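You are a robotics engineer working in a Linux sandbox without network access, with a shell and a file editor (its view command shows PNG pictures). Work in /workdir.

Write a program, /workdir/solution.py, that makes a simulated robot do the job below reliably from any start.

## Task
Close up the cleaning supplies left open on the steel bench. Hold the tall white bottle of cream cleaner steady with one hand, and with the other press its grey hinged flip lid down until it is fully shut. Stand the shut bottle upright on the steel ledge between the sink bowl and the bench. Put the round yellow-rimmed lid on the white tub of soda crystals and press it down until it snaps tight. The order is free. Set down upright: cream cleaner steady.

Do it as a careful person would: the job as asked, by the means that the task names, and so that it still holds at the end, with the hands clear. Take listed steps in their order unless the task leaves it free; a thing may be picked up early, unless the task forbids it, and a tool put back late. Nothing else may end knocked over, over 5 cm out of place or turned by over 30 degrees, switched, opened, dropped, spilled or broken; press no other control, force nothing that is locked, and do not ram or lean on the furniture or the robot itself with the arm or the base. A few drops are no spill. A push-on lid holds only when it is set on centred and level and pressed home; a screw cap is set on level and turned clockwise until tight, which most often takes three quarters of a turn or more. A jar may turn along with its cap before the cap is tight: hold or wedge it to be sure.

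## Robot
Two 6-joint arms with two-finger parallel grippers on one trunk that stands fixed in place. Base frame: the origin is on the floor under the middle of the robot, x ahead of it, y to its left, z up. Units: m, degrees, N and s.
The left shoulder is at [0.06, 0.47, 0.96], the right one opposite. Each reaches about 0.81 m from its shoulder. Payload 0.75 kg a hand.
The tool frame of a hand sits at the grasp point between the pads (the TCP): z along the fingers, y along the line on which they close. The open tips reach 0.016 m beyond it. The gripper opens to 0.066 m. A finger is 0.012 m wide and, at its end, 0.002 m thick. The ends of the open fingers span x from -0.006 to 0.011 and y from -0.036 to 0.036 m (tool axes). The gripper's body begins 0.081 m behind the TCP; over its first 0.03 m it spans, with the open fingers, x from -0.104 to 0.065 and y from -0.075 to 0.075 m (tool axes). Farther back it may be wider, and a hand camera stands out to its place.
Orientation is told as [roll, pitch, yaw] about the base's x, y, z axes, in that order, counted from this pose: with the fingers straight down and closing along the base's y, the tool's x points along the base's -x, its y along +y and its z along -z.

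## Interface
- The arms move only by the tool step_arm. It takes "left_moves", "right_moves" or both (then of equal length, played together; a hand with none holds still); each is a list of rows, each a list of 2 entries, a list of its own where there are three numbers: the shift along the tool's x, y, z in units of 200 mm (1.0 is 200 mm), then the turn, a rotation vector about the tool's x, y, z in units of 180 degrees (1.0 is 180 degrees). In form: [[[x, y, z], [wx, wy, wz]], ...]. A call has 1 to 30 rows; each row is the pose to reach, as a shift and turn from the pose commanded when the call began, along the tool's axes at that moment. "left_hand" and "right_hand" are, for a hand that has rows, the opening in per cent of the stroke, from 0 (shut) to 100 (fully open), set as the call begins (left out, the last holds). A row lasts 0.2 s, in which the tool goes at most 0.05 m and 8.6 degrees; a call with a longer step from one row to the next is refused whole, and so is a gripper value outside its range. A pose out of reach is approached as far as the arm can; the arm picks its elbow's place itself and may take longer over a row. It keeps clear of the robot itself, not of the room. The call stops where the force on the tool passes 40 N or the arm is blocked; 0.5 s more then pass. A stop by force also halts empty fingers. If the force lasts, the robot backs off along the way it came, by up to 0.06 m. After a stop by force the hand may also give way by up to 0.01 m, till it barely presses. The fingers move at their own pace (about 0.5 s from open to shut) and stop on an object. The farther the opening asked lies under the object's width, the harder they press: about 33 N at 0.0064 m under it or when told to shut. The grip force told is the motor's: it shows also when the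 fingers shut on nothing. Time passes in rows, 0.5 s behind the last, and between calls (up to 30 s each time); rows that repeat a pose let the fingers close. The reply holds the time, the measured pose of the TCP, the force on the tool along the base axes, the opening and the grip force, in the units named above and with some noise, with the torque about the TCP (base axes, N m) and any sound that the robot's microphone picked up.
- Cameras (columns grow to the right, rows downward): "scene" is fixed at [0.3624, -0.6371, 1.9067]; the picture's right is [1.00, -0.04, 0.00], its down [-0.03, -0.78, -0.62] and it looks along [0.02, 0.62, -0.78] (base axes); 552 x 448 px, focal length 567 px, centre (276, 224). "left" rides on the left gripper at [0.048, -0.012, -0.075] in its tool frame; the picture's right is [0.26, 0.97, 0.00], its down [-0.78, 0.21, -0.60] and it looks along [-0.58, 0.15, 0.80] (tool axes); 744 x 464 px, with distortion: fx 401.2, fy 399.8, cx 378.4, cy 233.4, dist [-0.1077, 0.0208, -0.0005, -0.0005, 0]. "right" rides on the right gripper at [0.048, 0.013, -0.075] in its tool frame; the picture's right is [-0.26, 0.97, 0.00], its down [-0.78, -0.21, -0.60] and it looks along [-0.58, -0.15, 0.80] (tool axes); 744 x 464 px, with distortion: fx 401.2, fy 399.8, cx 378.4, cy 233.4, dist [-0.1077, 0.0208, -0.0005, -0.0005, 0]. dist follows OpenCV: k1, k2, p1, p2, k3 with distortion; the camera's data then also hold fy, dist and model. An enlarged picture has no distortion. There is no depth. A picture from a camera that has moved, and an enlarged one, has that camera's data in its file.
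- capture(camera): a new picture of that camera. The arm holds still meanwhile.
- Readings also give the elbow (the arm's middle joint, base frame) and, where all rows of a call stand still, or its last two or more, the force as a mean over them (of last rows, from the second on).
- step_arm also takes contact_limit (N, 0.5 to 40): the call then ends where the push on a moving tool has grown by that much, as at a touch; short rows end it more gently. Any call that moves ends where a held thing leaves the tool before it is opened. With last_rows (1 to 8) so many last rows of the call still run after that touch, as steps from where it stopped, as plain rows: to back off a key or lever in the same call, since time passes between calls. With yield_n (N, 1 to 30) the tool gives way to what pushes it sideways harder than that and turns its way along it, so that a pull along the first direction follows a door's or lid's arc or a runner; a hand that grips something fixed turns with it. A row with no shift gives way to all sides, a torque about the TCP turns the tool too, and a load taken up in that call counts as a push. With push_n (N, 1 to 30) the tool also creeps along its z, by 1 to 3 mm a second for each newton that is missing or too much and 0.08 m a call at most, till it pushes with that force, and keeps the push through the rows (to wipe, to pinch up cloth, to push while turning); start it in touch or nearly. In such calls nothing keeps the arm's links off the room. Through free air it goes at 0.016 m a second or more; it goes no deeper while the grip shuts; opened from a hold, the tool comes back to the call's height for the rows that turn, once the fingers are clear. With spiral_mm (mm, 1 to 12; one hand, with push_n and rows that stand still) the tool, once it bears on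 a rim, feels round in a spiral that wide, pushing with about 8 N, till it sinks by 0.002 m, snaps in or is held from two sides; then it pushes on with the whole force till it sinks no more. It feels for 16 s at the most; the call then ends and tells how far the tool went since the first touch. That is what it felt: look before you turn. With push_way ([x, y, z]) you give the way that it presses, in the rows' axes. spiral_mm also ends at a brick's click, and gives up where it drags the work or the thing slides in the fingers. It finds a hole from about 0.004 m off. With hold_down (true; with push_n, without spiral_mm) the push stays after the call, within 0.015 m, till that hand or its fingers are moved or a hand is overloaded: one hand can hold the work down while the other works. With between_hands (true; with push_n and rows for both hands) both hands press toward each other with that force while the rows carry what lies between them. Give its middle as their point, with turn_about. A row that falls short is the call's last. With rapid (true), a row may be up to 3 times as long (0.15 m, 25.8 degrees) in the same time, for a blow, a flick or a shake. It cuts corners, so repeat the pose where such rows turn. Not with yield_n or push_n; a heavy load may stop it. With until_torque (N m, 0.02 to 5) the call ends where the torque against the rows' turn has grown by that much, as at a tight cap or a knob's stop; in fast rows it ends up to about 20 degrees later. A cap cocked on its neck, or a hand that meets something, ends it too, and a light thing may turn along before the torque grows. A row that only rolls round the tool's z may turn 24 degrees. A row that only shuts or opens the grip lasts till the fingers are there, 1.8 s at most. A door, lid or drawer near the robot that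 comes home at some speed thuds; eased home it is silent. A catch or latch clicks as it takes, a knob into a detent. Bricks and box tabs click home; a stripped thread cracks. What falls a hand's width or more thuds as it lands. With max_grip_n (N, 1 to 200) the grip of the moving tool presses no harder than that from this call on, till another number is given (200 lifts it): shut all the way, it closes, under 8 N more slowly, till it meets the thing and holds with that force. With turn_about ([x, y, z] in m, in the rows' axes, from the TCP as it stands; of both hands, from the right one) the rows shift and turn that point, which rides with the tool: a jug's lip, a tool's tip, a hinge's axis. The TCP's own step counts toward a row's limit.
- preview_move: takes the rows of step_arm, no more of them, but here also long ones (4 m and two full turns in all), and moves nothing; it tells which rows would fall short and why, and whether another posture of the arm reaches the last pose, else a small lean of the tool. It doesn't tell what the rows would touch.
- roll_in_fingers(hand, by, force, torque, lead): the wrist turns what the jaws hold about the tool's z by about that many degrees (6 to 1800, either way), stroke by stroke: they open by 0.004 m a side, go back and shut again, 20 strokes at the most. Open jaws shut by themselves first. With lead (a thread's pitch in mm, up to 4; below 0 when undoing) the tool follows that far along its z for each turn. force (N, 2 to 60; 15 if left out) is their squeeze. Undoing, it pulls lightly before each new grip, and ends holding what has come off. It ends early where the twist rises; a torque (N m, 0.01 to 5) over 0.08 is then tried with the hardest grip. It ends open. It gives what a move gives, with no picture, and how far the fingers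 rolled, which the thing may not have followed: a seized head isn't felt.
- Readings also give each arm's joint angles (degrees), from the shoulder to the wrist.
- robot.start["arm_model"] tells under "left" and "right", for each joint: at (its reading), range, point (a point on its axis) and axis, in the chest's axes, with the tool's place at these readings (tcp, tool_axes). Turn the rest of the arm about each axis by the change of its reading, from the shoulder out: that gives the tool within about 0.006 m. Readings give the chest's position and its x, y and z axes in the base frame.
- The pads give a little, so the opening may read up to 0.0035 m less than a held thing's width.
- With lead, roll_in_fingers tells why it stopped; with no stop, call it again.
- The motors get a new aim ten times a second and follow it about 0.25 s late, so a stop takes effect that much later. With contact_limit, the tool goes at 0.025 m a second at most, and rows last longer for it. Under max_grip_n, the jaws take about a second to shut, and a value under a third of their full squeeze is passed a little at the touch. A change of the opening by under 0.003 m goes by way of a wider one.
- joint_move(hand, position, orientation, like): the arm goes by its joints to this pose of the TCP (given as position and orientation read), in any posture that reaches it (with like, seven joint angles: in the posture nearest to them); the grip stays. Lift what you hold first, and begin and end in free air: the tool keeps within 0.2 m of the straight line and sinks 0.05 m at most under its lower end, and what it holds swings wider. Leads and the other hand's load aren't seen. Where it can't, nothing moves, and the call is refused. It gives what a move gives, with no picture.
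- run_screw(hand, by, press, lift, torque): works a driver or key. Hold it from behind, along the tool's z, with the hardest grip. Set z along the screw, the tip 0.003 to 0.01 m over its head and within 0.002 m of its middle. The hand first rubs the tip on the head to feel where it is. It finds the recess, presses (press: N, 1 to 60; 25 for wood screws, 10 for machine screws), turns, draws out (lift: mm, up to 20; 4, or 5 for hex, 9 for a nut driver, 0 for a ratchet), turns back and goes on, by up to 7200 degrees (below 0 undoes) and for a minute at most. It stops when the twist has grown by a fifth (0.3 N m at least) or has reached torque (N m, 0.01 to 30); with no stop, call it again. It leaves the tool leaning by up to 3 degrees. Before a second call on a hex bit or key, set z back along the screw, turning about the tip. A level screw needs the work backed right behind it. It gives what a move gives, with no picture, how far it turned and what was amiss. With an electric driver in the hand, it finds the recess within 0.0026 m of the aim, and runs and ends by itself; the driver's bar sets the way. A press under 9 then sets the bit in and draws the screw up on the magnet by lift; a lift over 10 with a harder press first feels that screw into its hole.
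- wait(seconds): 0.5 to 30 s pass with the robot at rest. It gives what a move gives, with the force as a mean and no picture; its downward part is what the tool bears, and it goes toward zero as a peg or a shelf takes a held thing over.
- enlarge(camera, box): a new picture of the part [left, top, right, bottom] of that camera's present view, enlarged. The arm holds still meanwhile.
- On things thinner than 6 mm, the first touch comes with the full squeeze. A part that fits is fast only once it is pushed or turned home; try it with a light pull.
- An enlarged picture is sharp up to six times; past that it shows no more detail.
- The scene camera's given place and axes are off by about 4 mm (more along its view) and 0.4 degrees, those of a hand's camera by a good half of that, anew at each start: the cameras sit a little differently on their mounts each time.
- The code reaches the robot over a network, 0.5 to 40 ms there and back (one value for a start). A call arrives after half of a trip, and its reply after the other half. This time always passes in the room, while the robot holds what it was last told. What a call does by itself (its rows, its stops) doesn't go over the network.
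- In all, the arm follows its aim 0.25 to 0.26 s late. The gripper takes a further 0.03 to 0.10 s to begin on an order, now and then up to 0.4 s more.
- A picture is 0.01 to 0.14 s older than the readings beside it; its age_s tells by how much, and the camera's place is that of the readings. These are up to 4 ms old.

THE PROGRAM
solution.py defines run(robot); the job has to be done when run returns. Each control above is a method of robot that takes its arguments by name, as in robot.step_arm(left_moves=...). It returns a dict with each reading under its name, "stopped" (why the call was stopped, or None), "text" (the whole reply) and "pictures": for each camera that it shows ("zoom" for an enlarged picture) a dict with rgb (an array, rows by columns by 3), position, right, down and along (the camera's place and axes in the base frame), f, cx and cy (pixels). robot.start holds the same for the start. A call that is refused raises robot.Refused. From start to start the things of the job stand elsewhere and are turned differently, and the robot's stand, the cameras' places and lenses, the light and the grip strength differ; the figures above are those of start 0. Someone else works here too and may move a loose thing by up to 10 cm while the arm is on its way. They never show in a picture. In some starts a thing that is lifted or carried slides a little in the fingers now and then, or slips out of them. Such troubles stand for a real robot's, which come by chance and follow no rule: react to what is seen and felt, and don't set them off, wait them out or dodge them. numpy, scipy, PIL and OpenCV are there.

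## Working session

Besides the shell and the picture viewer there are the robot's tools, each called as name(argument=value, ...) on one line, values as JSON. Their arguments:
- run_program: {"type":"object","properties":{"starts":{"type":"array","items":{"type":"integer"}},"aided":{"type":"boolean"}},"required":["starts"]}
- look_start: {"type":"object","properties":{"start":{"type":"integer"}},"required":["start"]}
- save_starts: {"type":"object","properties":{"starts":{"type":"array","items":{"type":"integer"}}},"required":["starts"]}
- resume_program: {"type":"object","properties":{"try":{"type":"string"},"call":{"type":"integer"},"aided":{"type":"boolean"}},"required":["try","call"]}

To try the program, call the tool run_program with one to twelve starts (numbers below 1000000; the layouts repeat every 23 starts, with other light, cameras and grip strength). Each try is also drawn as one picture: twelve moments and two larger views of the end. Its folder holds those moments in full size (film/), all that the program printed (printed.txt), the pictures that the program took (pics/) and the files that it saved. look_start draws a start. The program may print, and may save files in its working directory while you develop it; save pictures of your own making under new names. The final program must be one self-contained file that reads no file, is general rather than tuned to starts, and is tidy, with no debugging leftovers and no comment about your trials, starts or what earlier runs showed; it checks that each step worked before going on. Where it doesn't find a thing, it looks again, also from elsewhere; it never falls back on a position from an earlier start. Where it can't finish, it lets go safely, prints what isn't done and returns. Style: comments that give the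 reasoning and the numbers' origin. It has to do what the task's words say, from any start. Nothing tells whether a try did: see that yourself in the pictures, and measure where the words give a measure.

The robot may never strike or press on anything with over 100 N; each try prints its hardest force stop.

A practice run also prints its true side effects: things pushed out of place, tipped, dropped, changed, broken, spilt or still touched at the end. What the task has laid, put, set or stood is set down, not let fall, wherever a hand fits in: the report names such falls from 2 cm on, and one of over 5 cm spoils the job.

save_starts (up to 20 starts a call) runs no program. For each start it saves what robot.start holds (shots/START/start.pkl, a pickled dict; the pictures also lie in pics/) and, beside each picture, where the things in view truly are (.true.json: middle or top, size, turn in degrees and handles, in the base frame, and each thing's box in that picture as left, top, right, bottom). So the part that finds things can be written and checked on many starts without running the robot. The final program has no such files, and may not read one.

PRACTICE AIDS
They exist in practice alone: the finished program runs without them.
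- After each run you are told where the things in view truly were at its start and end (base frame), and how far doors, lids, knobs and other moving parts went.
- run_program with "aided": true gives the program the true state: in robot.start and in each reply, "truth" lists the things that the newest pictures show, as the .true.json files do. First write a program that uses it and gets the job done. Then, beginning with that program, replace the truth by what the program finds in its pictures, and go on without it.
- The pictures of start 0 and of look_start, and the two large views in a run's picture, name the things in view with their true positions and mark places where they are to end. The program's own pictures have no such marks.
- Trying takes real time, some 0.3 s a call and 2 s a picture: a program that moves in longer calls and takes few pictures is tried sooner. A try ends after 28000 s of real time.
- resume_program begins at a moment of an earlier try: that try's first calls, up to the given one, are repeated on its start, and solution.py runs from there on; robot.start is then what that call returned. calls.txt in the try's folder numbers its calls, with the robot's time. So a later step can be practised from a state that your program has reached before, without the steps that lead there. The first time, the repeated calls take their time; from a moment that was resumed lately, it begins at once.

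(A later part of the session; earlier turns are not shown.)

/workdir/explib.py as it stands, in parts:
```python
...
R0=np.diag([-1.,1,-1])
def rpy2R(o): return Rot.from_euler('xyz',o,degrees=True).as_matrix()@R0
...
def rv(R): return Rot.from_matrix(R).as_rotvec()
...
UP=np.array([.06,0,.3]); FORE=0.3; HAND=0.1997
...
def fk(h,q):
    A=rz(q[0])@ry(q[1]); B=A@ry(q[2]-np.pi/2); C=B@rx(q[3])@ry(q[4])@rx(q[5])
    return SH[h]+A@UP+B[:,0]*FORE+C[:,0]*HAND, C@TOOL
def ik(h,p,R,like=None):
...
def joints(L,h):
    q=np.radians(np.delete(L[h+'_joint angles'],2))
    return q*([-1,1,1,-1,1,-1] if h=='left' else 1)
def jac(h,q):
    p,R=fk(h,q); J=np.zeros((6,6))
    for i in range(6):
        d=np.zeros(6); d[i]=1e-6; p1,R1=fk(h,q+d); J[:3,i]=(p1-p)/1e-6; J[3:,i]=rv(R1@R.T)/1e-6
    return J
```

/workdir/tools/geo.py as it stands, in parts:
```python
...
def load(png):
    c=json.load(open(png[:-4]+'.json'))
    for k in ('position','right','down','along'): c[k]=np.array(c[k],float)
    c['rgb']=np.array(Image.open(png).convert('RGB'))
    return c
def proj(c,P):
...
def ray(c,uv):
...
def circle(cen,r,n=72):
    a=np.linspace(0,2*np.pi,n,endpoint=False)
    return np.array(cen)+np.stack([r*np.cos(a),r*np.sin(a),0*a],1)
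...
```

run_program(starts=[0,1,2], aided=true)

```text
start 0: the program ran to its end; ended at 69 s after 62 calls; force stops 0; side effects: none; picture: runs/006_start0/film.png
truly, at the start (base frame, m): cream cleaner bottle middle [0.472, -0.05, 1.036], turned -175.0 degrees; cream cleaner flip lid middle [0.48, -0.059, 1.193], turned to 50.0 degrees (shut 0.0, open 165.0); sink ledge top [0.69, 0.245, 0.88], turned -90.0 degrees; soda crystals tub middle [0.53, -0.15, 0.942], turned -90.0 degrees; lid middle [0.47, -0.28, 0.893], turned -90.0 degrees; teaspoon middle [0.63, -0.585, 0.895], turned -88.0 degrees
truly, at the end (base frame, m): cream cleaner bottle middle [0.472, -0.05, 1.036], turned -175.0 degrees; cream cleaner flip lid middle [0.48, -0.059, 1.193], turned to 50.0 degrees (shut 0.0, open 165.0); sink ledge top [0.69, 0.245, 0.88], turned -90.0 degrees; soda crystals tub middle [0.53, -0.15, 0.942], turned -90.0 degrees; lid middle [0.47, -0.28, 0.893], turned -90.0 degrees; dish brush middle [0.678, -0.48, 0.908], turned 86.0 degrees; mug middle [0.745, 0.01, 0.959], turned 60.0 degrees; spoon middle [0.63, -0.13, 0.897], turned -86.0 degrees; teaspoon middle [0.63, -0.585, 0.895], turned -88.0 degrees; ramekin middle [0.745, -0.25, 0.935], turned -90.0 degrees
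truly, parts that move: cream cleaner flip lid turns from 0 (shut) to 165 (open) degrees: 50 at the start, 50 to 50 on the way, 50 at the end; glasswasher start button slides from 0 (shut) to 2 (open) mm: -0 at the start, -0 to -0 on the way, -0 at the end; top drawer slides from 0 (shut) to 420 (open) mm: 0 at the start, 0 to 0 on the way, 0 at the end

start 1: the program ran to its end; ended at 69 s after 62 calls; force stops 0; side effects: none; picture: runs/006_start1/film.png
truly, at the start (base frame, m): cream cleaner bottle middle [0.36, 0.032, 1.036], turned 147.0 degrees; cream cleaner flip lid middle [0.361, 0.02, 1.193], turned to 50.0 degrees (shut 0.0, open 165.0); sink ledge top [0.59, 0.245, 0.88], turned -90.0 degrees; soda crystals tub middle [0.389, -0.103, 0.942], turned 105.0 degrees; lid middle [0.37, -0.28, 0.893], turned -90.0 degrees; dish brush middle [0.578, -0.48, 0.908], turned 86.0 degrees; teaspoon middle [0.53, -0.585, 0.895], turned -88.0 degrees
truly, at the end (base frame, m): cream cleaner bottle middle [0.36, 0.032, 1.036], turned 147.0 degrees; cream cleaner flip lid middle [0.361, 0.02, 1.193], turned to 50.0 degrees (shut 0.0, open 165.0); sink ledge top [0.59, 0.245, 0.88], turned -90.0 degrees; soda crystals tub middle [0.389, -0.103, 0.942], turned 105.0 degrees; lid middle [0.37, -0.28, 0.893], turned -90.0 degrees; dish brush middle [0.578, -0.48, 0.908], turned 86.0 degrees; spoon middle [0.53, -0.13, 0.897], turned -86.0 degrees; mug middle [0.645, 0.01, 0.959], turned 60.0 degrees; ramekin middle [0.645, -0.25, 0.935], turned -90.0 degrees; dish soap dispenser push pad middle [0.852, 0.21, 1.172], slid to -0.0 (shut 0.0, open 0.012); teaspoon middle [0.53, -0.585, 0.895], turned -88.0 degrees; sponge middle [0.74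, -0.4, 0.904]; spray trigger middle [0.884, 0.433, 1.112], turned to -0.0 degrees (shut 0.0, open 20.0); dish rack middle [0.725, -0.11, 0.951], turned -90.0 degrees; spray head middle [0.88, 0.457, 1.023], turned -80.0 degrees
truly, parts that move: cream cleaner flip lid turns from 0 (shut) to 165 (open) degrees: 50 at the start, 50 to 50 on the way, 50 at the end; top drawer slides from 0 (shut) to 420 (open) mm: 0 at the start, 0 to 0 on the way, 0 at the end; dish soap dispenser push pad slides from 0 (shut) to 12 (open) mm: -0 at the start, -0 to -0 on the way, -0 at the end; spray trigger turns from 0 (shut) to 20 (open) degrees: -0 at the start, -0 to -0 on the way, -0 at the end; tap lever turns from 0 (shut) to 38 (open) degrees: 0 at the start, 0 to 0 on the way, 0 at the end

start 2: the program ran to its end; ended at 70 s after 62 calls; force stops 0; side effects: none; picture: runs/006_start2/film.png
truly, at the start (base frame, m): cream cleaner bottle middle [0.441, 0.019, 1.036], turned -128.0 degrees; cream cleaner flip lid middle [0.453, 0.019, 1.193], turned to 50.0 degrees (shut 0.0, open 165.0); sink ledge top [0.64, 0.245, 0.88], turned -90.0 degrees; soda crystals tub middle [0.349, -0.135, 0.942], turned 0.0 degrees; lid middle [0.42, -0.28, 0.893], turned -90.0 degrees; teaspoon middle [0.58, -0.585, 0.895], turned -88.0 degrees; dish brush middle [0.628, -0.48, 0.908], turned 86.0 degrees
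truly, at the end (base frame, m): cream cleaner bottle middle [0.441, 0.019, 1.036], turned -128.0 degrees; cream cleaner flip lid middle [0.453, 0.019, 1.193], turned to 50.0 degrees (shut 0.0, open 165.0); sink ledge top [0.64, 0.245, 0.88], turned -90.0 degrees; soda crystals tub middle [0.349, -0.135, 0.942], turned 0.0 degrees; lid middle [0.42, -0.28, 0.893], turned -90.0 degrees; dish brush middle [0.628, -0.48, 0.908], turned 86.0 degrees; mug middle [0.695, 0.01, 0.959], turned 60.0 degrees; spoon middle [0.58, -0.13, 0.897], turned -86.0 degrees; ramekin middle [0.695, -0.25, 0.935], turned -90.0 degrees; teaspoon middle [0.58, -0.585, 0.895], turned -88.0 degrees; dish soap dispenser push pad middle [0.902, 0.21, 1.172], slid to -0.0 (shut 0.0, open 0.012); sponge middle [0.79, -0.4, 0.904]
truly, parts that move: cream cleaner flip lid turns from 0 (shut) to 165 (open) degrees: 50 at the start, 50 to 50 on the way, 50 at the end; glasswasher program dial turns from 0 (shut) to 240 (open) degrees: 0 at the start, 0 to 0 on the way, 0 at the end; top drawer slides from 0 (shut) to 420 (open) mm: 0 at the start, 0 to 0 on the way, 0 at the end; dish soap dispenser push pad slides from 0 (shut) to 12 (open) mm: -0 at the start, -0 to -0 on the way, -0 at the end
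```

```bash
cd /workdir; cat > /tmp/a.py <<'E'
import sys; sys.path.insert(0,'/workdir')
from explib import *
np.set_printoptions(precision=2)
for s in (0,1,2):
    log=pickle.load(open(f'/workdir/runs/006_start{s}/log.pkl','rb'))
    for hh in ('right','left'):
        D=[];M=[];TT=[];FE=[]
        for h,q0,cmd,L in log:
            if h!=hh: continue
            q=joints(L,h); p=np.array(L[h+'_position']); R=rpy2R(L[h+'_orientation'])
            pf,Rf=fk(h,q); FE.append(np.r_[(pf-p)*1000,np.degrees(rv(Rf@R.T))])
            qm=ik(h,p,R,q); qc=ik(h,*cmd,q)
            tau=jac(h,qm).T@np.r_[L[h+'_contact_force'],L[h+'_wrist_torque']]
            D.append(np.degrees(qc-qm)); M.append(np.degrees(qm-q0)); TT.append(tau)
            if s==0 and len(D)<13: print(h,'moved',M[-1],'cmd-q',D[-1],'tau',tau)
        D,M,TT=map(np.array,(D,M,TT))
        print(s,hh,'FK err',np.mean(FE,0),np.std(FE,0))
        for j in range(6):
            up=M[:,j]>0.4; dn=M[:,j]<-0.4
            k=np.polyfit(np.radians(D[:,j]),TT[:,j],1)
            print('  j',j,'up %.2f+-%.2f dn %.2f+-%.2f'%(D[up,j].mean(),D[up,j].std(),D[dn,j].mean(),D[dn,j].std()),'tau up %.2f dn %.2f'%(TT[up,j].mean(),TT[dn,j].mean()),'k',k,'res',np.std(TT[:,j]-np.polyval(k,np.radians(D[:,j]))).round(2))
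E
python /tmp/a.py
```

```text
right moved [ 0.    0.13 -0.98 -0.39  0.54 -1.16] cmd-q [-0.2  -0.52 -0.16  0.23 -0.15 -0.35] tau [0.37 1.46 3.17 0.24 0.95 0.05]
right moved [ 0.4   0.55 -0.65 -0.38 -0.32  0.37] cmd-q [ 0.27  0.29 -0.32 -0.2  -0.48  0.23] tau [-0.62  0.41  4.03 -0.18  2.83 -0.02]
right moved [ 0.36 -0.13  0.76 -0.28 -0.75  0.48] cmd-q [ 0.22 -0.57  0.51 -0.1  -0.4   0.24] tau [-0.3  -1.04 -2.55 -0.08 -0.75  0.01]
right moved [ 0.94  0.4   0.58  2.94 -2.97  0.65] cmd-q [-0.07  0.26  0.37  0.61 -0.34 -0.14] tau [-0.26 -1.79 -1.5  -0.27  0.35 -0.06]
right moved [ 0.01  0.81  0.11 -0.06 -0.81  0.12] cmd-q [ 0.    0.21  0.04  0.13 -0.22 -0.13] tau [-0.2  -0.56  1.7  -0.02  1.82  0.02]
right moved [-0.02 -0.01  0.24 -0.06 -0.22  0.08] cmd-q [ 0.01 -0.23  0.4   0.26 -0.23 -0.23] tau [ 0.01 -1.02 -2.03  0.11 -0.47 -0.03]
right moved [-2.42 -5.5   3.34  0.28  1.94 -4.8 ] cmd-q [-0.32 -1.71  0.56  0.44  0.16 -0.47] tau [ 0.42  0.2  -3.93  0.26 -3.11  0.04]
right moved [-0.02 -0.19 -1.1   0.14  0.9  -0.67] cmd-q [-0.12  0.28 -0.6   0.5   0.49 -0.57] tau [ 0.16  0.69  3.76 -0.11  1.75  0.02]
right moved [ 0.02  0.71 -1.14  0.14  0.57 -0.22] cmd-q [ 0.24  0.32 -0.41  0.13  0.21 -0.04] tau [-0.08  0.75  4.25 -0.24  2.09 -0.01]
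right moved [ 3.46 -1.99  5.06 -2.09 -1.98  9.73] cmd-q [-0.   -1.63  0.48  0.24 -0.26 -0.11] tau [-0.46 -0.03 -4.47 -0.17 -2.54 -0.01]
right moved [-0.63 -0.96 -0.11 -0.06  1.56 -0.56] cmd-q [-0.06 -1.48 -0.18  0.04  0.15 -0.09] tau [ 0.32  1.72 -0.25  0.31 -1.63  0.07]
right moved [ 0.51 -0.11 -1.01 -0.7   0.55  0.57] cmd-q [-0.05 -0.59 -0.18  0.3   0.01 -0.19] tau [-0.61  1.27  2.71 -0.26  0.6  -0.03]
0 right FK err [ 0.35  0.15  0.1  -0.01  0.05  0.04] [0.18 0.21 0.24 0.05 0.04 0.05]
  j 0 up 0.14+-0.16 dn -0.25+-0.14 tau up -0.29 dn 0.22 k [-39.93  -0.04] res 0.24
  j 1 up 0.29+-0.10 dn -1.57+-0.11 tau up 0.28 dn 0.89 k [-31.42  -0.06] res 1.08
  j 2 up 0.46+-0.11 dn -0.39+-0.18 tau up -2.84 dn 3.48 k [-366.64    0.59] res 1.41
  j 3 up 0.46+-0.15 dn 0.14+-0.16 tau up -0.08 dn -0.01 k [-14.1    0.04] res 0.17
  j 4 up 0.19+-0.17 dn -0.28+-0.15 tau up 0.48 dn 0.21 k [-29.21   0.34] res 1.57
  j 5 up 0.10+-0.26 dn -0.34+-0.16 tau up -0.03 dn 0.04 k [-3.14 -0.01] res 0.04
left moved [-3.88  1.02 -2.11  8.62 -0.13 -9.86] cmd-q [ 0.05  0.23 -0.53 -0.64 -0.01  0.51] tau [ 0.61  0.53  4.02  0.03  2.27 -0.03]
left moved [ 0.53 -0.08  0.97 -1.81 -1.2   3.08] cmd-q [ 0.58 -1.23  0.5  -1.62 -0.51  1.03] tau [-0.56 -0.34 -3.58 -0.02 -1.77  0.04]
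left moved [ 0.25 -0.08  0.22 -0.62 -0.26  0.5 ] cmd-q [ 0.39 -0.9   0.21 -0.84 -0.48  0.79] tau [-0.5   0.42 -1.47 -0.03 -0.66  0.05]
left moved [ 2.81 -3.07 10.2  -3.39 -8.36  3.9 ] cmd-q [ 0.32 -1.55  0.06 -0.91 -0.1   0.51] tau [-0.32  1.9  -1.78 -0.03 -1.37  0.02]
left moved [-0.05 -0.08  0.07  1.71 -0.4  -2.65] cmd-q [ 0.08 -0.82 -0.42 -0.71 -0.61  0.48] tau [ 0.86  1.91  2.2   0.09  1.12 -0.03]
left moved [ 0.47 -0.14  0.16 -1.8  -0.41  1.85] cmd-q [ 0.2  -1.13  0.16 -0.23 -0.55  0.19] tau [-0.75  0.44 -2.5  -0.05 -1.1   0.05]
left moved [-0.97  3.88 -9.17 -2.82 12.04 10.07] cmd-q [-0.18  0.62 -0.98 -0.4   0.49  0.15] tau [0.31 0.68 4.12 0.21 2.11 0.05]
left moved [-0.06 -0.05  0.    0.02  1.18  0.29] cmd-q [ 0.02  0.03 -0.29 -0.26  0.03  0.04] tau [ 0.25  0.33  2.03 -0.01  0.91 -0.09]
left moved [-0.58 -0.11  0.1   1.67  0.   -2.27] cmd-q [ 0.14  0.06 -0.02 -1.24 -0.45  0.85] tau [ 0.32  0.33  1.87  0.08  0.82 -0.  ]
left moved [ -3.57  -2.75  14.29   5.18 -22.31 -10.27] cmd-q [-0.07 -1.57  0.18 -0.57 -0.41  0.21] tau [ 0.45  1.5  -3.23  0.01 -1.37 -0.03]
left moved [ 0.21 -0.09 -1.7  -2.5   1.69  1.75] cmd-q [ 0.34 -0.45 -0.42 -1.7  -0.26  1.35] tau [-0.44  1.72  3.11  0.01  1.1   0.05]
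left moved [ 0.58 -0.1   0.61 -2.86 -0.56  2.84] cmd-q [ 0.41 -1.1   0.09 -1.99 -0.13  1.6 ] tau [-0.6   1.84 -0.69  0.   -0.6   0.06]
0 left FK err [ 0.35 -0.16 -0.02  0.05  0.02 -0.03] [0.21 0.26 0.32 0.04 0.05 0.05]
  j 0 up 0.36+-0.10 dn 0.01+-0.11 tau up -0.63 dn 0.59 k [-143.31    0.4 ] res 0.39
  j 1 up 0.41+-0.15 dn -1.52+-0.10 tau up -0.06 dn 1.29 k [-31.05   0.13] res 1.25
  j 2 up 0.33+-0.21 dn -0.70+-0.28 tau up -3.00 dn 4.19 k [-336.26   -0.42] res 1.38
  j 3 up -0.75+-0.35 dn -1.00+-0.55 tau up 0.06 dn -0.05 k [0.64 0.01] res 0.11
  j 4 up 0.14+-0.30 dn -0.44+-0.26 tau up 1.86 dn -1.25 k [161.44   0.78] res 1.28
  j 5 up 0.69+-0.53 dn 0.38+-0.31 tau up 0.05 dn -0.02 k [ 1.73 -0.  ] res 0.05
1 right FK err [ 0.3   0.1   0.08 -0.03  0.06  0.04] [0.21 0.16 0.22 0.05 0.05 0.05]
  j 0 up 0.04+-0.10 dn -0.40+-0.17 tau up -0.23 dn 0.23 k [-47.57  -0.14] res 0.22
  j 1 up 0.44+-0.17 dn -1.25+-0.22 tau up 0.51 dn 1.04 k [-23.67   0.12] res 1.51
  j 2 up 0.43+-0.20 dn -0.71+-0.18 tau up -3.93 dn 4.78 k [-355.48   -0.13] res 1.62
  j 3 up 0.48+-0.12 dn 0.06+-0.09 tau up -0.09 dn 0.02 k [-9.29 -0.01] res 0.18
  j 4 up 0.31+-0.15 dn -0.25+-0.20 tau up 0.43 dn -0.09 k [-5.42  0.49] res 1.79
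  j 5 up 0.02+-0.18 dn -0.44+-0.24 tau up -0.03 dn 0.01 k [-2.83 -0.02] res 0.03
1 left FK err [ 0.36 -0.15 -0.06  0.06  0.02 -0.02] [0.21 0.24 0.28 0.04 0.05 0.04]
  j 0 up 0.35+-0.12 dn 0.01+-0.12 tau up -0.73 dn 0.73 k [-127.91    0.47] res 0.47
  j 1 up 0.38+-0.09 dn -1.59+-0.10 tau up 0.28 dn 0.89 k [-21.94   0.04] res 1.55
  j 2 up 0.51+-0.15 dn -0.67+-0.26 tau up -4.12 dn 5.45 k [-416.64   -0.16] res 1.61
  j 3 up -0.64+-0.53 dn -1.09+-0.67 tau up 0.02 dn -0.08 k [ 1.17 -0.01] res 0.12
  j 4 up 0.04+-0.31 dn -0.52+-0.22 tau up 2.42 dn -1.73 k [217.27   1.05] res 1.67
  j 5 up 0.72+-0.68 dn 0.32+-0.55 tau up 0.04 dn -0.05 k [-0.23 -0.01] res 0.07
2 right FK err [ 0.35  0.11  0.11 -0.02  0.05  0.04] [0.16 0.28 0.26 0.05 0.05 0.06]
  j 0 up -0.04+-0.17 dn -0.42+-0.11 tau up -0.28 dn 0.24 k [-42.27  -0.17] res 0.24
  j 1 up 0.44+-0.14 dn -1.40+-0.25 tau up 0.27 dn 1.26 k [-34.16   0.08] res 1.19
  j 2 up 0.45+-0.25 dn -0.45+-0.21 tau up -3.21 dn 3.48 k [-338.79    0.36] res 1.41
  j 3 up 0.36+-0.16 dn 0.00+-0.04 tau up -0.02 dn 0.06 k [-12.22  -0.  ] res 0.21
  j 4 up 0.20+-0.15 dn -0.28+-0.16 tau up 0.06 dn 0.04 k [4.05 0.31] res 1.62
  j 5 up 0.00+-0.24 dn -0.49+-0.19 tau up -0.03 dn 0.02 k [-3.86 -0.02] res 0.03
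2 left FK err [ 0.32 -0.13  0.    0.07  0.01 -0.01] [0.22 0.29 0.34 0.04 0.05 0.06]
  j 0 up 0.39+-0.11 dn 0.06+-0.08 tau up -0.47 dn 0.55 k [-97.6    0.36] res 0.5
  j 1 up 0.35+-0.14 dn -1.34+-0.11 tau up 0.56 dn 0.72 k [-13.79  -0.1 ] res 1.39
  j 2 up 0.27+-0.19 dn -0.69+-0.27 tau up -3.59 dn 4.62 k [-389.22   -1.01] res 1.77
  j 3 up -0.86+-0.30 dn -1.01+-0.54 tau up 0.04 dn -0.01 k [1.35 0.03] res 0.11
  j 4 up 0.04+-0.29 dn -0.38+-0.23 tau up 1.84 dn -1.29 k [118.78   0.44] res 1.66
  j 5 up 0.69+-0.56 dn 0.49+-0.23 tau up 0.04 dn -0.03 k [0.37 0.01] res 0.06
```

```bash
cd /workdir; cat > /tmp/a.py <<'E'
import sys; sys.path.insert(0,'/workdir/tools'); sys.path.insert(0,'/workdir')
from geo import *
from explib import *
rows=[]
for h in ('left','right'):
  for sg in (-1,1):
    ims=[]
    for s in range(8):
        st=pickle.load(open(f'shots/{s}/start.pkl','rb')); c=st['pictures'][h]
        p=np.array(st[h+'_position']); R=rpy2R(st[h+'_orientation'])
        if sg==1 and s<3: print(h,R.T@(c['position']-p),R.T@c['right'],R.T@c['along'],c['f'],c['fy'],c['cx'],c['cy'],c['dist'],st[h+'_grip_width'])
        P=np.array([[x,sg*y,z] for x,y,z in ((-.006,.033,.016),(.006,.033,.016),(.006,.035,.016),(0,.033,0))])
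        uv=proj(c,p+P@R.T); o=(uv[:2].mean(0)-[40,30]).astype(int)
        im=np.clip((c['rgb'][o[1]:o[1]+80,o[0]:o[0]+80]/255.)**.6*255,0,255).astype(np.uint8); im=cv2.resize(im,None,fx=3,fy=3,interpolation=cv2.INTER_CUBIC)
        for q in uv: cv2.circle(im,tuple(((q-o)*3).astype(int).tolist()),2,(255,0,0),-1)
        ims.append(im)
    rows.append(np.hstack(ims))
Image.fromarray(np.vstack(rows)).save('view/a.png')
E
python /tmp/a.py
```

```text
left [ 0.0477 -0.0128 -0.074 ] [ 0.2542  0.9672 -0.0002] [-0.577   0.1518  0.8026] 401.2 399.8 378.4 233.4 [-0.1077  0.0208 -0.0005 -0.0005  0.    ] 0.0657
left [ 0.0474 -0.0122 -0.0739] [0.2544 0.9671 0.0005] [-0.5757  0.151   0.8036] 401.2 399.8 378.4 233.4 [-0.1077  0.0208 -0.0005 -0.0005  0.    ] 0.0661
left [ 0.0473 -0.0123 -0.0744] [0.256  0.9667 0.0003] [-0.578   0.1528  0.8016] 401.2 399.8 378.4 233.4 [-0.1077  0.0208 -0.0005 -0.0005  0.    ] 0.0662
right [ 0.0474  0.012  -0.0757] [-0.2587  0.966   0.0007] [-0.5749 -0.1545  0.8036] 401.2 399.8 378.4 233.4 [-0.1077  0.0208 -0.0005 -0.0005  0.    ] 0.0661
right [ 0.0471  0.0129 -0.0755] [-0.2579  0.9662  0.0013] [-0.5748 -0.1545  0.8036] 401.2 399.8 378.4 233.4 [-0.1077  0.0208 -0.0005 -0.0005  0.    ] 0.066
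right [ 0.0468  0.0126 -0.0756] [-0.2555  0.9668 -0.0011] [-0.5774 -0.1518  0.8022] 401.2 399.8 378.4 233.4 [-0.1077  0.0208 -0.0005 -0.0005  0.    ] 0.066
```

View /workdir/view/a.png

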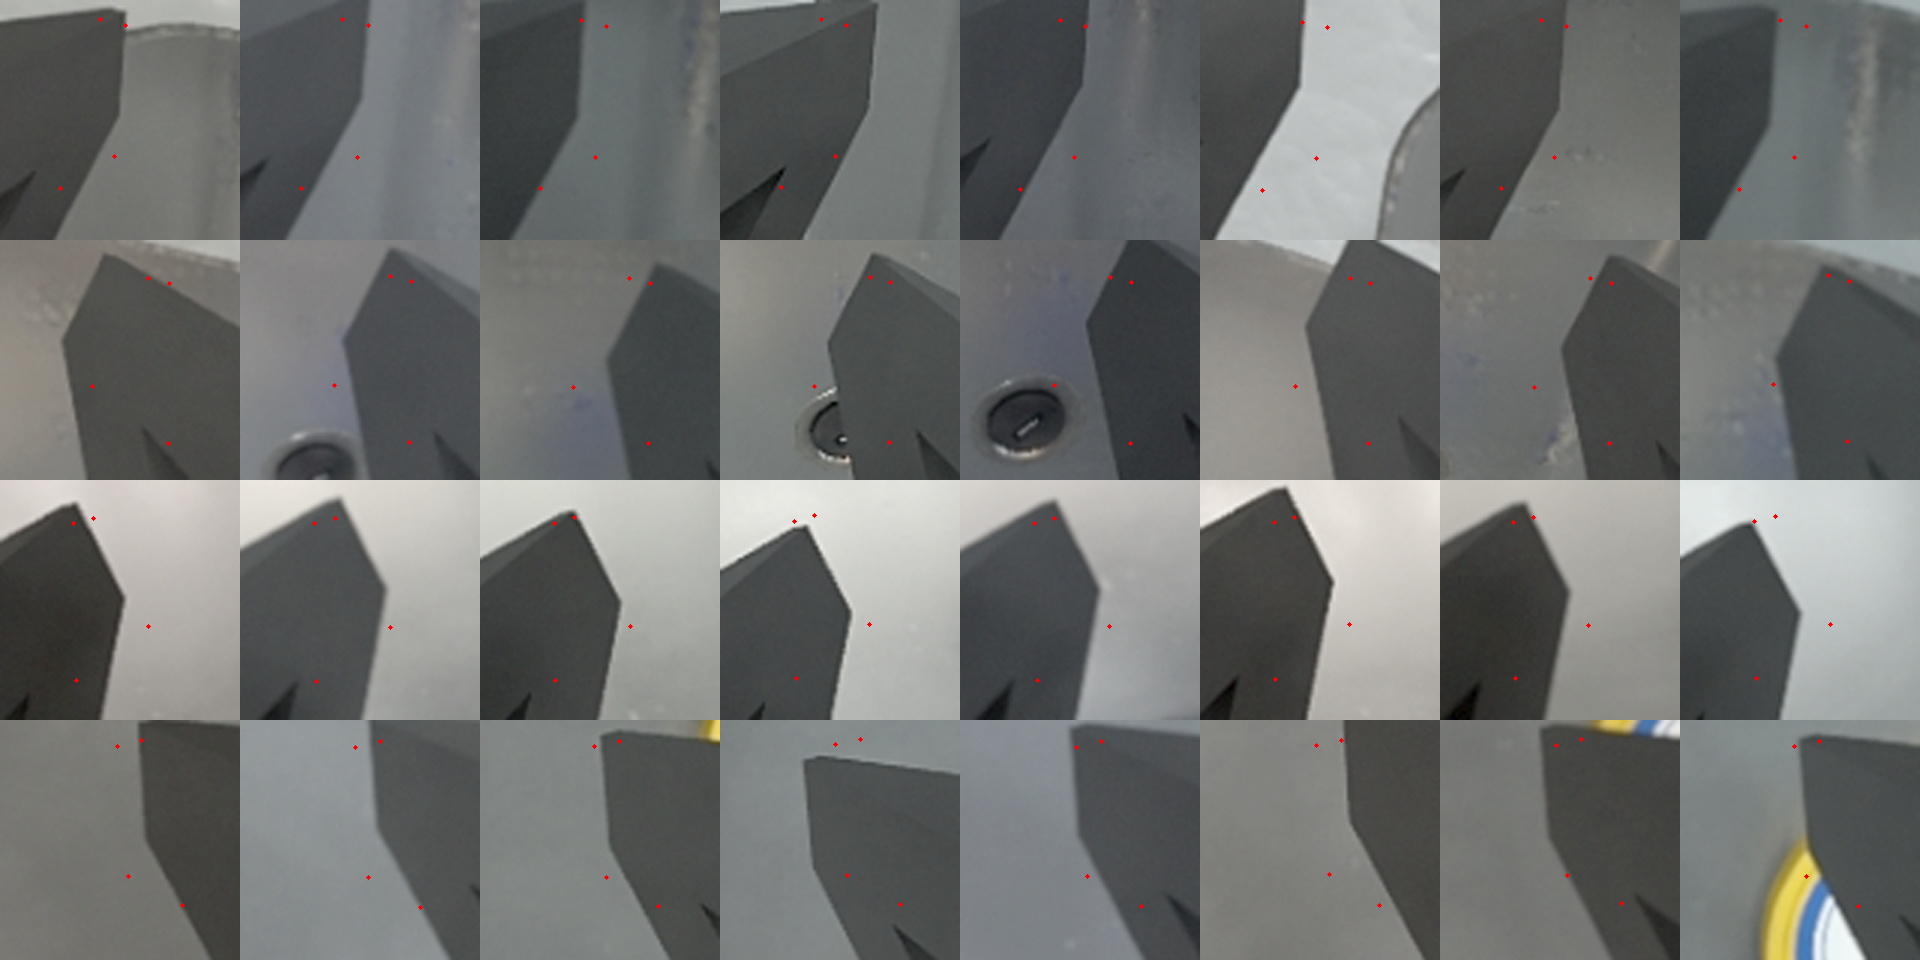

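```bash
cd /workdir; cat > tools/fingerfit.py <<'E'
import sys; sys.path.insert(0,'/workdir/tools'); sys.path.insert(0,'/workdir')
from geo import *
from explib import *
from scipy.optimize import least_squares
from scipy import ndimage as ndi
NOM={}
S=[pickle.load(open(f'shots/{s}/start.pkl','rb')) for s in range(40)]
def toolcam(st,h):
    c=dict(st['pictures'][h]); p=np.array(st[h+'_position']); R=rpy2R(st[h+'_orientation'])
    c['position']=R.T@(c['position']-p)
    for k in('right','down','along'): c[k]=R.T@c[k]
    return c
for h in('left','right'):
    cs=[toolcam(st,h) for st in S]
    NOM[h]={k:np.mean([c[k] for c in cs],0) for k in('position','right','down','along')}
    print(h,NOM[h],np.std([c['position'] for c in cs],0))
def lines(m,sg):
    x0,x1,z,y,a,b,cc,t,yb=m
    return [np.array([[x0,sg*y,z],[x1,sg*y,z]]),np.array([[x0,sg*y,z],[x0-a,sg*(y+yb),z-.035]]),np.array([[x1,sg*(y+t),z],[x1+b,sg*(y+t+cc),z-.02]])]
# corners by thresholding
def corners(c):
    g=cv2.GaussianBlur(c['rgb'].astype(np.float32).mean(2),(0,0),0.7); out=[]
    return g
m=np.array([-.0025,.007,.016,.033,.008,.005,.008,.002,0])
def sample(c,m,d,w):
    g=c['g']; E=[]
    for sg in(-1,1):
        for k,L in enumerate(lines(m,sg)):
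            t=np.linspace(.15,.85,12) if k==0 else np.linspace(.08,1,20)
            P=L[0]+t[:,None]*(L[1]-L[0])-d; uv=proj(c,P); tg=np.gradient(uv,axis=0); tg/=np.linalg.norm(tg,axis=1)[:,None]
            n=np.stack([-tg[:,1],tg[:,0]],1); ins=proj(c,np.array([.002,sg*.036,.004])-d)[0]
            if (ins-uv[0])@n[0]>0: n=-n
            s=np.arange(-w,w+.01,.25); U=(uv[:,None]+s[None,:,None]*n[:,None]).astype(np.float32)
            v=cv2.remap(g,U[...,0],U[...,1],cv2.INTER_CUBIC); dv=ndi.gaussian_filter1d(v,3,axis=1,order=1)
            i=dv.argmax(1); ok=(dv.max(1)>1.2)&(i>0)&(i<len(s)-1)
            E.append((sg,k,U[np.arange(len(i)),i][ok].astype(float)))
    return E
def resid(c,m,d,E):
    r=[]
    for sg,k,U in E:
        if len(U)==0: continue
        L=lines(m,sg)[k]-d-c['position']; n=np.cross(L[0],L[1]); n/=np.linalg.norm(n)
        r.append(ray(c,U)@n*400)
    return np.concatenate(r)
C=[]
for st in S:
    for h in('right','left'):
        c=dict(st['pictures'][h]); c.update(NOM[h]); c['g']=c['rgb'].astype(np.float32).mean(2); c['h']=h; C.append(c)
D=np.zeros((len(C),3))
for it,w in enumerate((25,20,12,8,5,4,3)):
    ES=[sample(c,m,d,w) for c,d in zip(C,D)]
    for _ in range(2):
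        for i,c in enumerate(C): D[i]=least_squares(lambda d:np.r_[resid(c,m,d*.001,ES[i]),d*.3],D[i]*1000,loss='cauchy',f_scale=max(.7,w/6)).x*.001
        for h in('right','left'):
            I=[i for i,c in enumerate(C) if c['h']==h]
        mu=D.mean(0); D-=mu*[1,0,1]; m[0]-=mu[0]; m[1]-=mu[0]; m[2]-=mu[2]
        m=least_squares(lambda x:np.r_[np.concatenate([resid(c,x*.001,d,E) for c,d,E in zip(C,D,ES)]),(x[7]-2)*30,x[8]*30],m*1000,loss='cauchy',f_scale=max(.7,w/6)).x*.001
    print(w,m*1000,D[::2].mean(0)*1000,D[1::2].mean(0)*1000,D.std(0)*1000,np.median(np.abs(np.concatenate([resid(c,m,d,E) for c,d,E in zip(C,D,ES)]))))
print(D[:8]*1000)
ims=[]
for i in (0,1,2,3):
    c=C[i]; im=np.clip((c['rgb']/255.)**.6*255,0,255).astype(np.uint8)
    for sg in(-1,1):
        for L in lines(m,sg):
            for q in proj(c,L[0]+np.linspace(0,1,12)[:,None]*(L[1]-L[0])-D[i]): cv2.circle(im,tuple(np.round(q).astype(int).tolist()),1,(255,0,0),-1)
    ims.append(im[60:400,100:650])
Image.fromarray(np.vstack([np.hstack(ims[:2]),np.hstack(ims[2:])])).save('view/a.png')
E
time python tools/fingerfit.py
```

```text
left {'position': array([ 0.0477, -0.0126, -0.0742]), 'right': array([0.256 , 0.9667, 0.0003]), 'down': array([-0.7757,  0.2056, -0.5967]), 'along': array([-0.5769,  0.1526,  0.8025])} [0.0003 0.0004 0.0002]
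right {'position': array([ 0.0477,  0.0126, -0.0757]), 'right': array([-0.2562,  0.9666, -0.    ]), 'down': array([-0.7758, -0.2056, -0.5966]), 'along': array([-0.5767, -0.1528,  0.8026])} [0.0005 0.0005 0.0002]
25 [-0.2198  9.5328 13.5837 32.1192 12.414   3.8204  9.3358  2.0327  3.3738] [ 0.1139 -0.3164  0.8059] [-0.1139  0.7344 -0.8059] [1.8956 1.3524 2.5493] 0.23859413796044515
20 [-0.2197  9.508  13.6709 32.1209 12.3393  3.8324  9.2167  2.0216  3.3573] [ 0.1032 -0.3148  0.826 ] [-0.1032  0.7285 -0.826 ] [1.8783 1.352  2.5606] 0.21723570186363567
12 [-0.2172  9.4584 13.631  32.1184 12.3261  3.8289  9.2353  2.0275  3.3514] [ 0.0747 -0.3159  0.7614] [-0.0747  0.7294 -0.7614] [1.8663 1.3529 2.5791] 0.21351997511186147
8 [-0.1956  9.239  13.5955 32.1068 12.3702  4.1425  8.2155  2.7734  3.3724] [ 0.0708 -0.3162  0.7581] [-0.0708  0.7299 -0.7581] [1.8666 1.354  2.5795] 0.22388012532485124
5 [-0.1927  9.217  13.5952 32.1058 12.3718  4.176   8.1158  2.8332  3.3739] [ 0.0703 -0.3168  0.7579] [-0.0703  0.7293 -0.7579] [1.8673 1.3535 2.5819] 0.23197437587396655
4 [-0.1922  9.2277 13.5844 32.1047 12.3793  4.1633  8.1479  2.8098  3.3781] [ 0.0702 -0.3168  0.7603] [-0.0702  0.7293 -0.7603] [1.867  1.3537 2.5836] 0.23844896872769325
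3 [-0.1909  9.224  13.5881 32.1041 12.379   4.1631  8.1525  2.8195  3.3783] [ 0.0699 -0.3171  0.7592] [-0.0699  0.7293 -0.7592] [1.8673 1.3538 2.5817] 0.24057682658396778
[[-0.8209 -1.7927  3.2598]
 [ 4.4424  1.6453 -6.8094]
 [ 0.1789 -1.5984  0.1495]
 [ 0.266   1.2878 -1.5479]
 [ 0.5271 -0.608   0.3321]
 [-1.8528  1.371   3.9836]
 [ 3.5242  1.5391 -2.5227]
 [ 1.4829 -1.0641 -4.648 ]]
real	5m22.891s
user	5m5.959s
sys	0m18.538s
```

View /workdir/view/a.png

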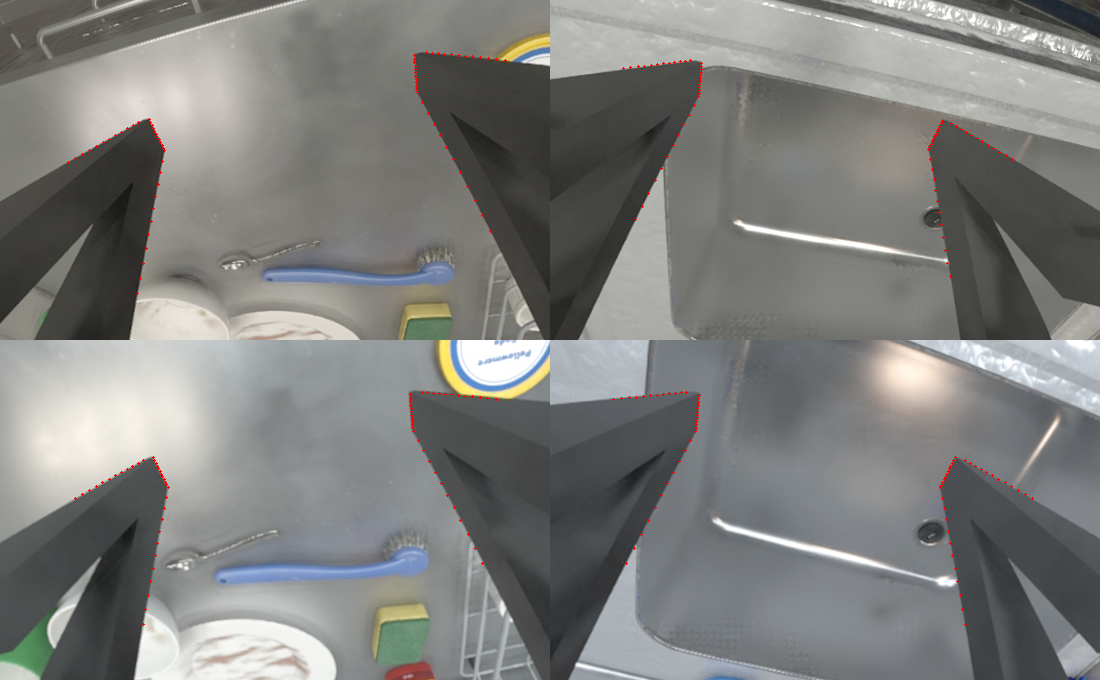

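```bash
cd /workdir; cat > /tmp/a.py <<'E'
import sys; sys.path.insert(0,'/workdir')
import explib
from explib import *
explib.UP[0]=0.05955
np.set_printoptions(precision=2)
for s in (0,1,2):
    log=pickle.load(open(f'/workdir/runs/006_start{s}/log.pkl','rb')); st=pickle.load(open(f'shots/{s}/start.pkl','rb'))
    for hh in ('right','left'):
        D=[];M=[];TT=[];FE=[];FF=[]
        p0=np.array(st[hh+'_position']); Q0=rpy2R(st[hh+'_orientation']); G=R0@Q0.T; t0=np.array([.3,.47*(1 if hh=='left' else -1),1.16])
        for h,q0,cmd,L in log:
            if h!=hh: continue
            cmd=(t0+G@(cmd[0]-p0),G@cmd[1])
            q=joints(L,h); p=np.array(L[h+'_position']); R=rpy2R(L[h+'_orientation'])
            pf,Rf=fk(h,q); FE.append(np.r_[(pf-p)*1000,np.degrees(rv(Rf@R.T))])
            qm=ik(h,p,R,q); qc=ik(h,*cmd,q)
            J=jac(h,qm)
            tau=J[:3].T@np.array(L[h+'_contact_force'])
            D.append(np.degrees(qc-qm)); M.append(np.degrees(qm-q0)); TT.append(tau); FF.append(np.r_[L[h+'_contact_force'],L[h+'_wrist_torque']])
        D,M,TT,FF=map(np.array,(D,M,TT,FF))
        print(s,hh,'FK err',np.mean(FE,0),np.std(FE,0))
        print('   up',np.array([D[M[:,j]>.4,j].mean() for j in range(6)]),'dn',np.array([D[M[:,j]<-.4,j].mean() for j in range(6)]),'sd',np.array([D[M[:,j]>.4,j].std() for j in range(6)]))
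        if s==0:
            A=np.c_[D,np.ones(len(D))]; K=np.linalg.lstsq(A,FF,rcond=None)[0]; print(K.T, (FF-A@K).std(0))
E
python /tmp/a.py
```

```text
0 right FK err [-0.07 -0.01  0.07 -0.01  0.05  0.04] [0.18 0.22 0.25 0.05 0.04 0.05]
   up [0.16 0.13 0.44 0.2  0.28 0.04] dn [-0.25 -1.74 -0.43 -0.12 -0.2  -0.41] sd [0.16 0.11 0.1  0.15 0.17 0.25]
[[ 2.78 -6.25 13.18  2.73  6.57  0.86 -4.24]
 [-3.4  -1.91  5.58 -0.3   3.64  0.79 -1.27]
 [ 1.87  2.05 13.02  2.01  0.47 -0.31  0.55]
 [ 0.03 -0.04 -0.09 -0.42  0.23 -0.13 -0.05]
 [ 0.03  0.06  0.26 -0.06 -0.78 -0.01  0.06]
 [ 0.06  0.    0.01  0.11  0.01  0.08  0.01]] [2.2  1.06 1.79 0.08 0.2  0.04]
0 left FK err [-0.04  0.07 -0.05  0.05  0.02 -0.03] [0.21 0.26 0.33 0.04 0.05 0.05]
   up [ 0.24  0.25  0.12 -0.23  0.12  0.34] dn [-0.12 -1.68 -0.87 -0.49 -0.46  0.06] sd [0.09 0.15 0.16 0.45 0.31 0.46]
[[ 0.82 -7.11  8.94  0.1   4.33 -1.53 -0.14]
 [-8.71  4.01 -6.45 -1.15 -3.    1.22 -0.46]
 [ 6.4   1.27 11.46  0.84  1.68 -2.83  3.96]
 [ 0.47  0.02  0.04  0.27 -0.28  0.1   0.02]
 [ 0.49  0.02  0.04  0.37 -0.42  0.14  0.01]
 [-0.11 -0.05 -0.05 -0.05  0.07 -0.02 -0.05]] [2.03 1.37 2.   0.13 0.19 0.06]
1 right FK err [-0.12 -0.06  0.04 -0.03  0.06  0.04] [0.21 0.16 0.21 0.05 0.05 0.05]
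   up [0.14 0.23 0.15 0.43 0.37 0.13] dn [-0.3  -1.44 -0.99  0.02 -0.18 -0.34] sd [0.1  0.17 0.21 0.12 0.14 0.18]
1 left FK err [-0.02  0.08 -0.1   0.06  0.02 -0.02] [0.21 0.24 0.29 0.04 0.05 0.04]
   up [ 0.23  0.27  0.21 -0.06  0.08  0.35] dn [-0.12 -1.7  -0.99 -0.49 -0.53 -0.03] sd [0.12 0.09 0.16 0.44 0.31 0.63]
2 right FK err [-0.07 -0.05  0.07 -0.02  0.05  0.04] [0.16 0.28 0.25 0.05 0.05 0.06]
   up [ 0.16  0.23  0.4   0.38  0.27 -0.1 ] dn [-0.23 -1.64 -0.55  0.03 -0.21 -0.6 ] sd [0.17 0.13 0.25 0.16 0.15 0.23]
2 left FK err [-0.06  0.11 -0.03  0.07  0.01 -0.01] [0.22 0.29 0.33 0.04 0.05 0.06]
   up [ 0.22  0.16  0.03 -0.21  0.11  0.21] dn [-0.12 -1.52 -0.94 -0.37 -0.33  0.01] sd [0.1  0.15 0.18 0.33 0.3  0.53]
```

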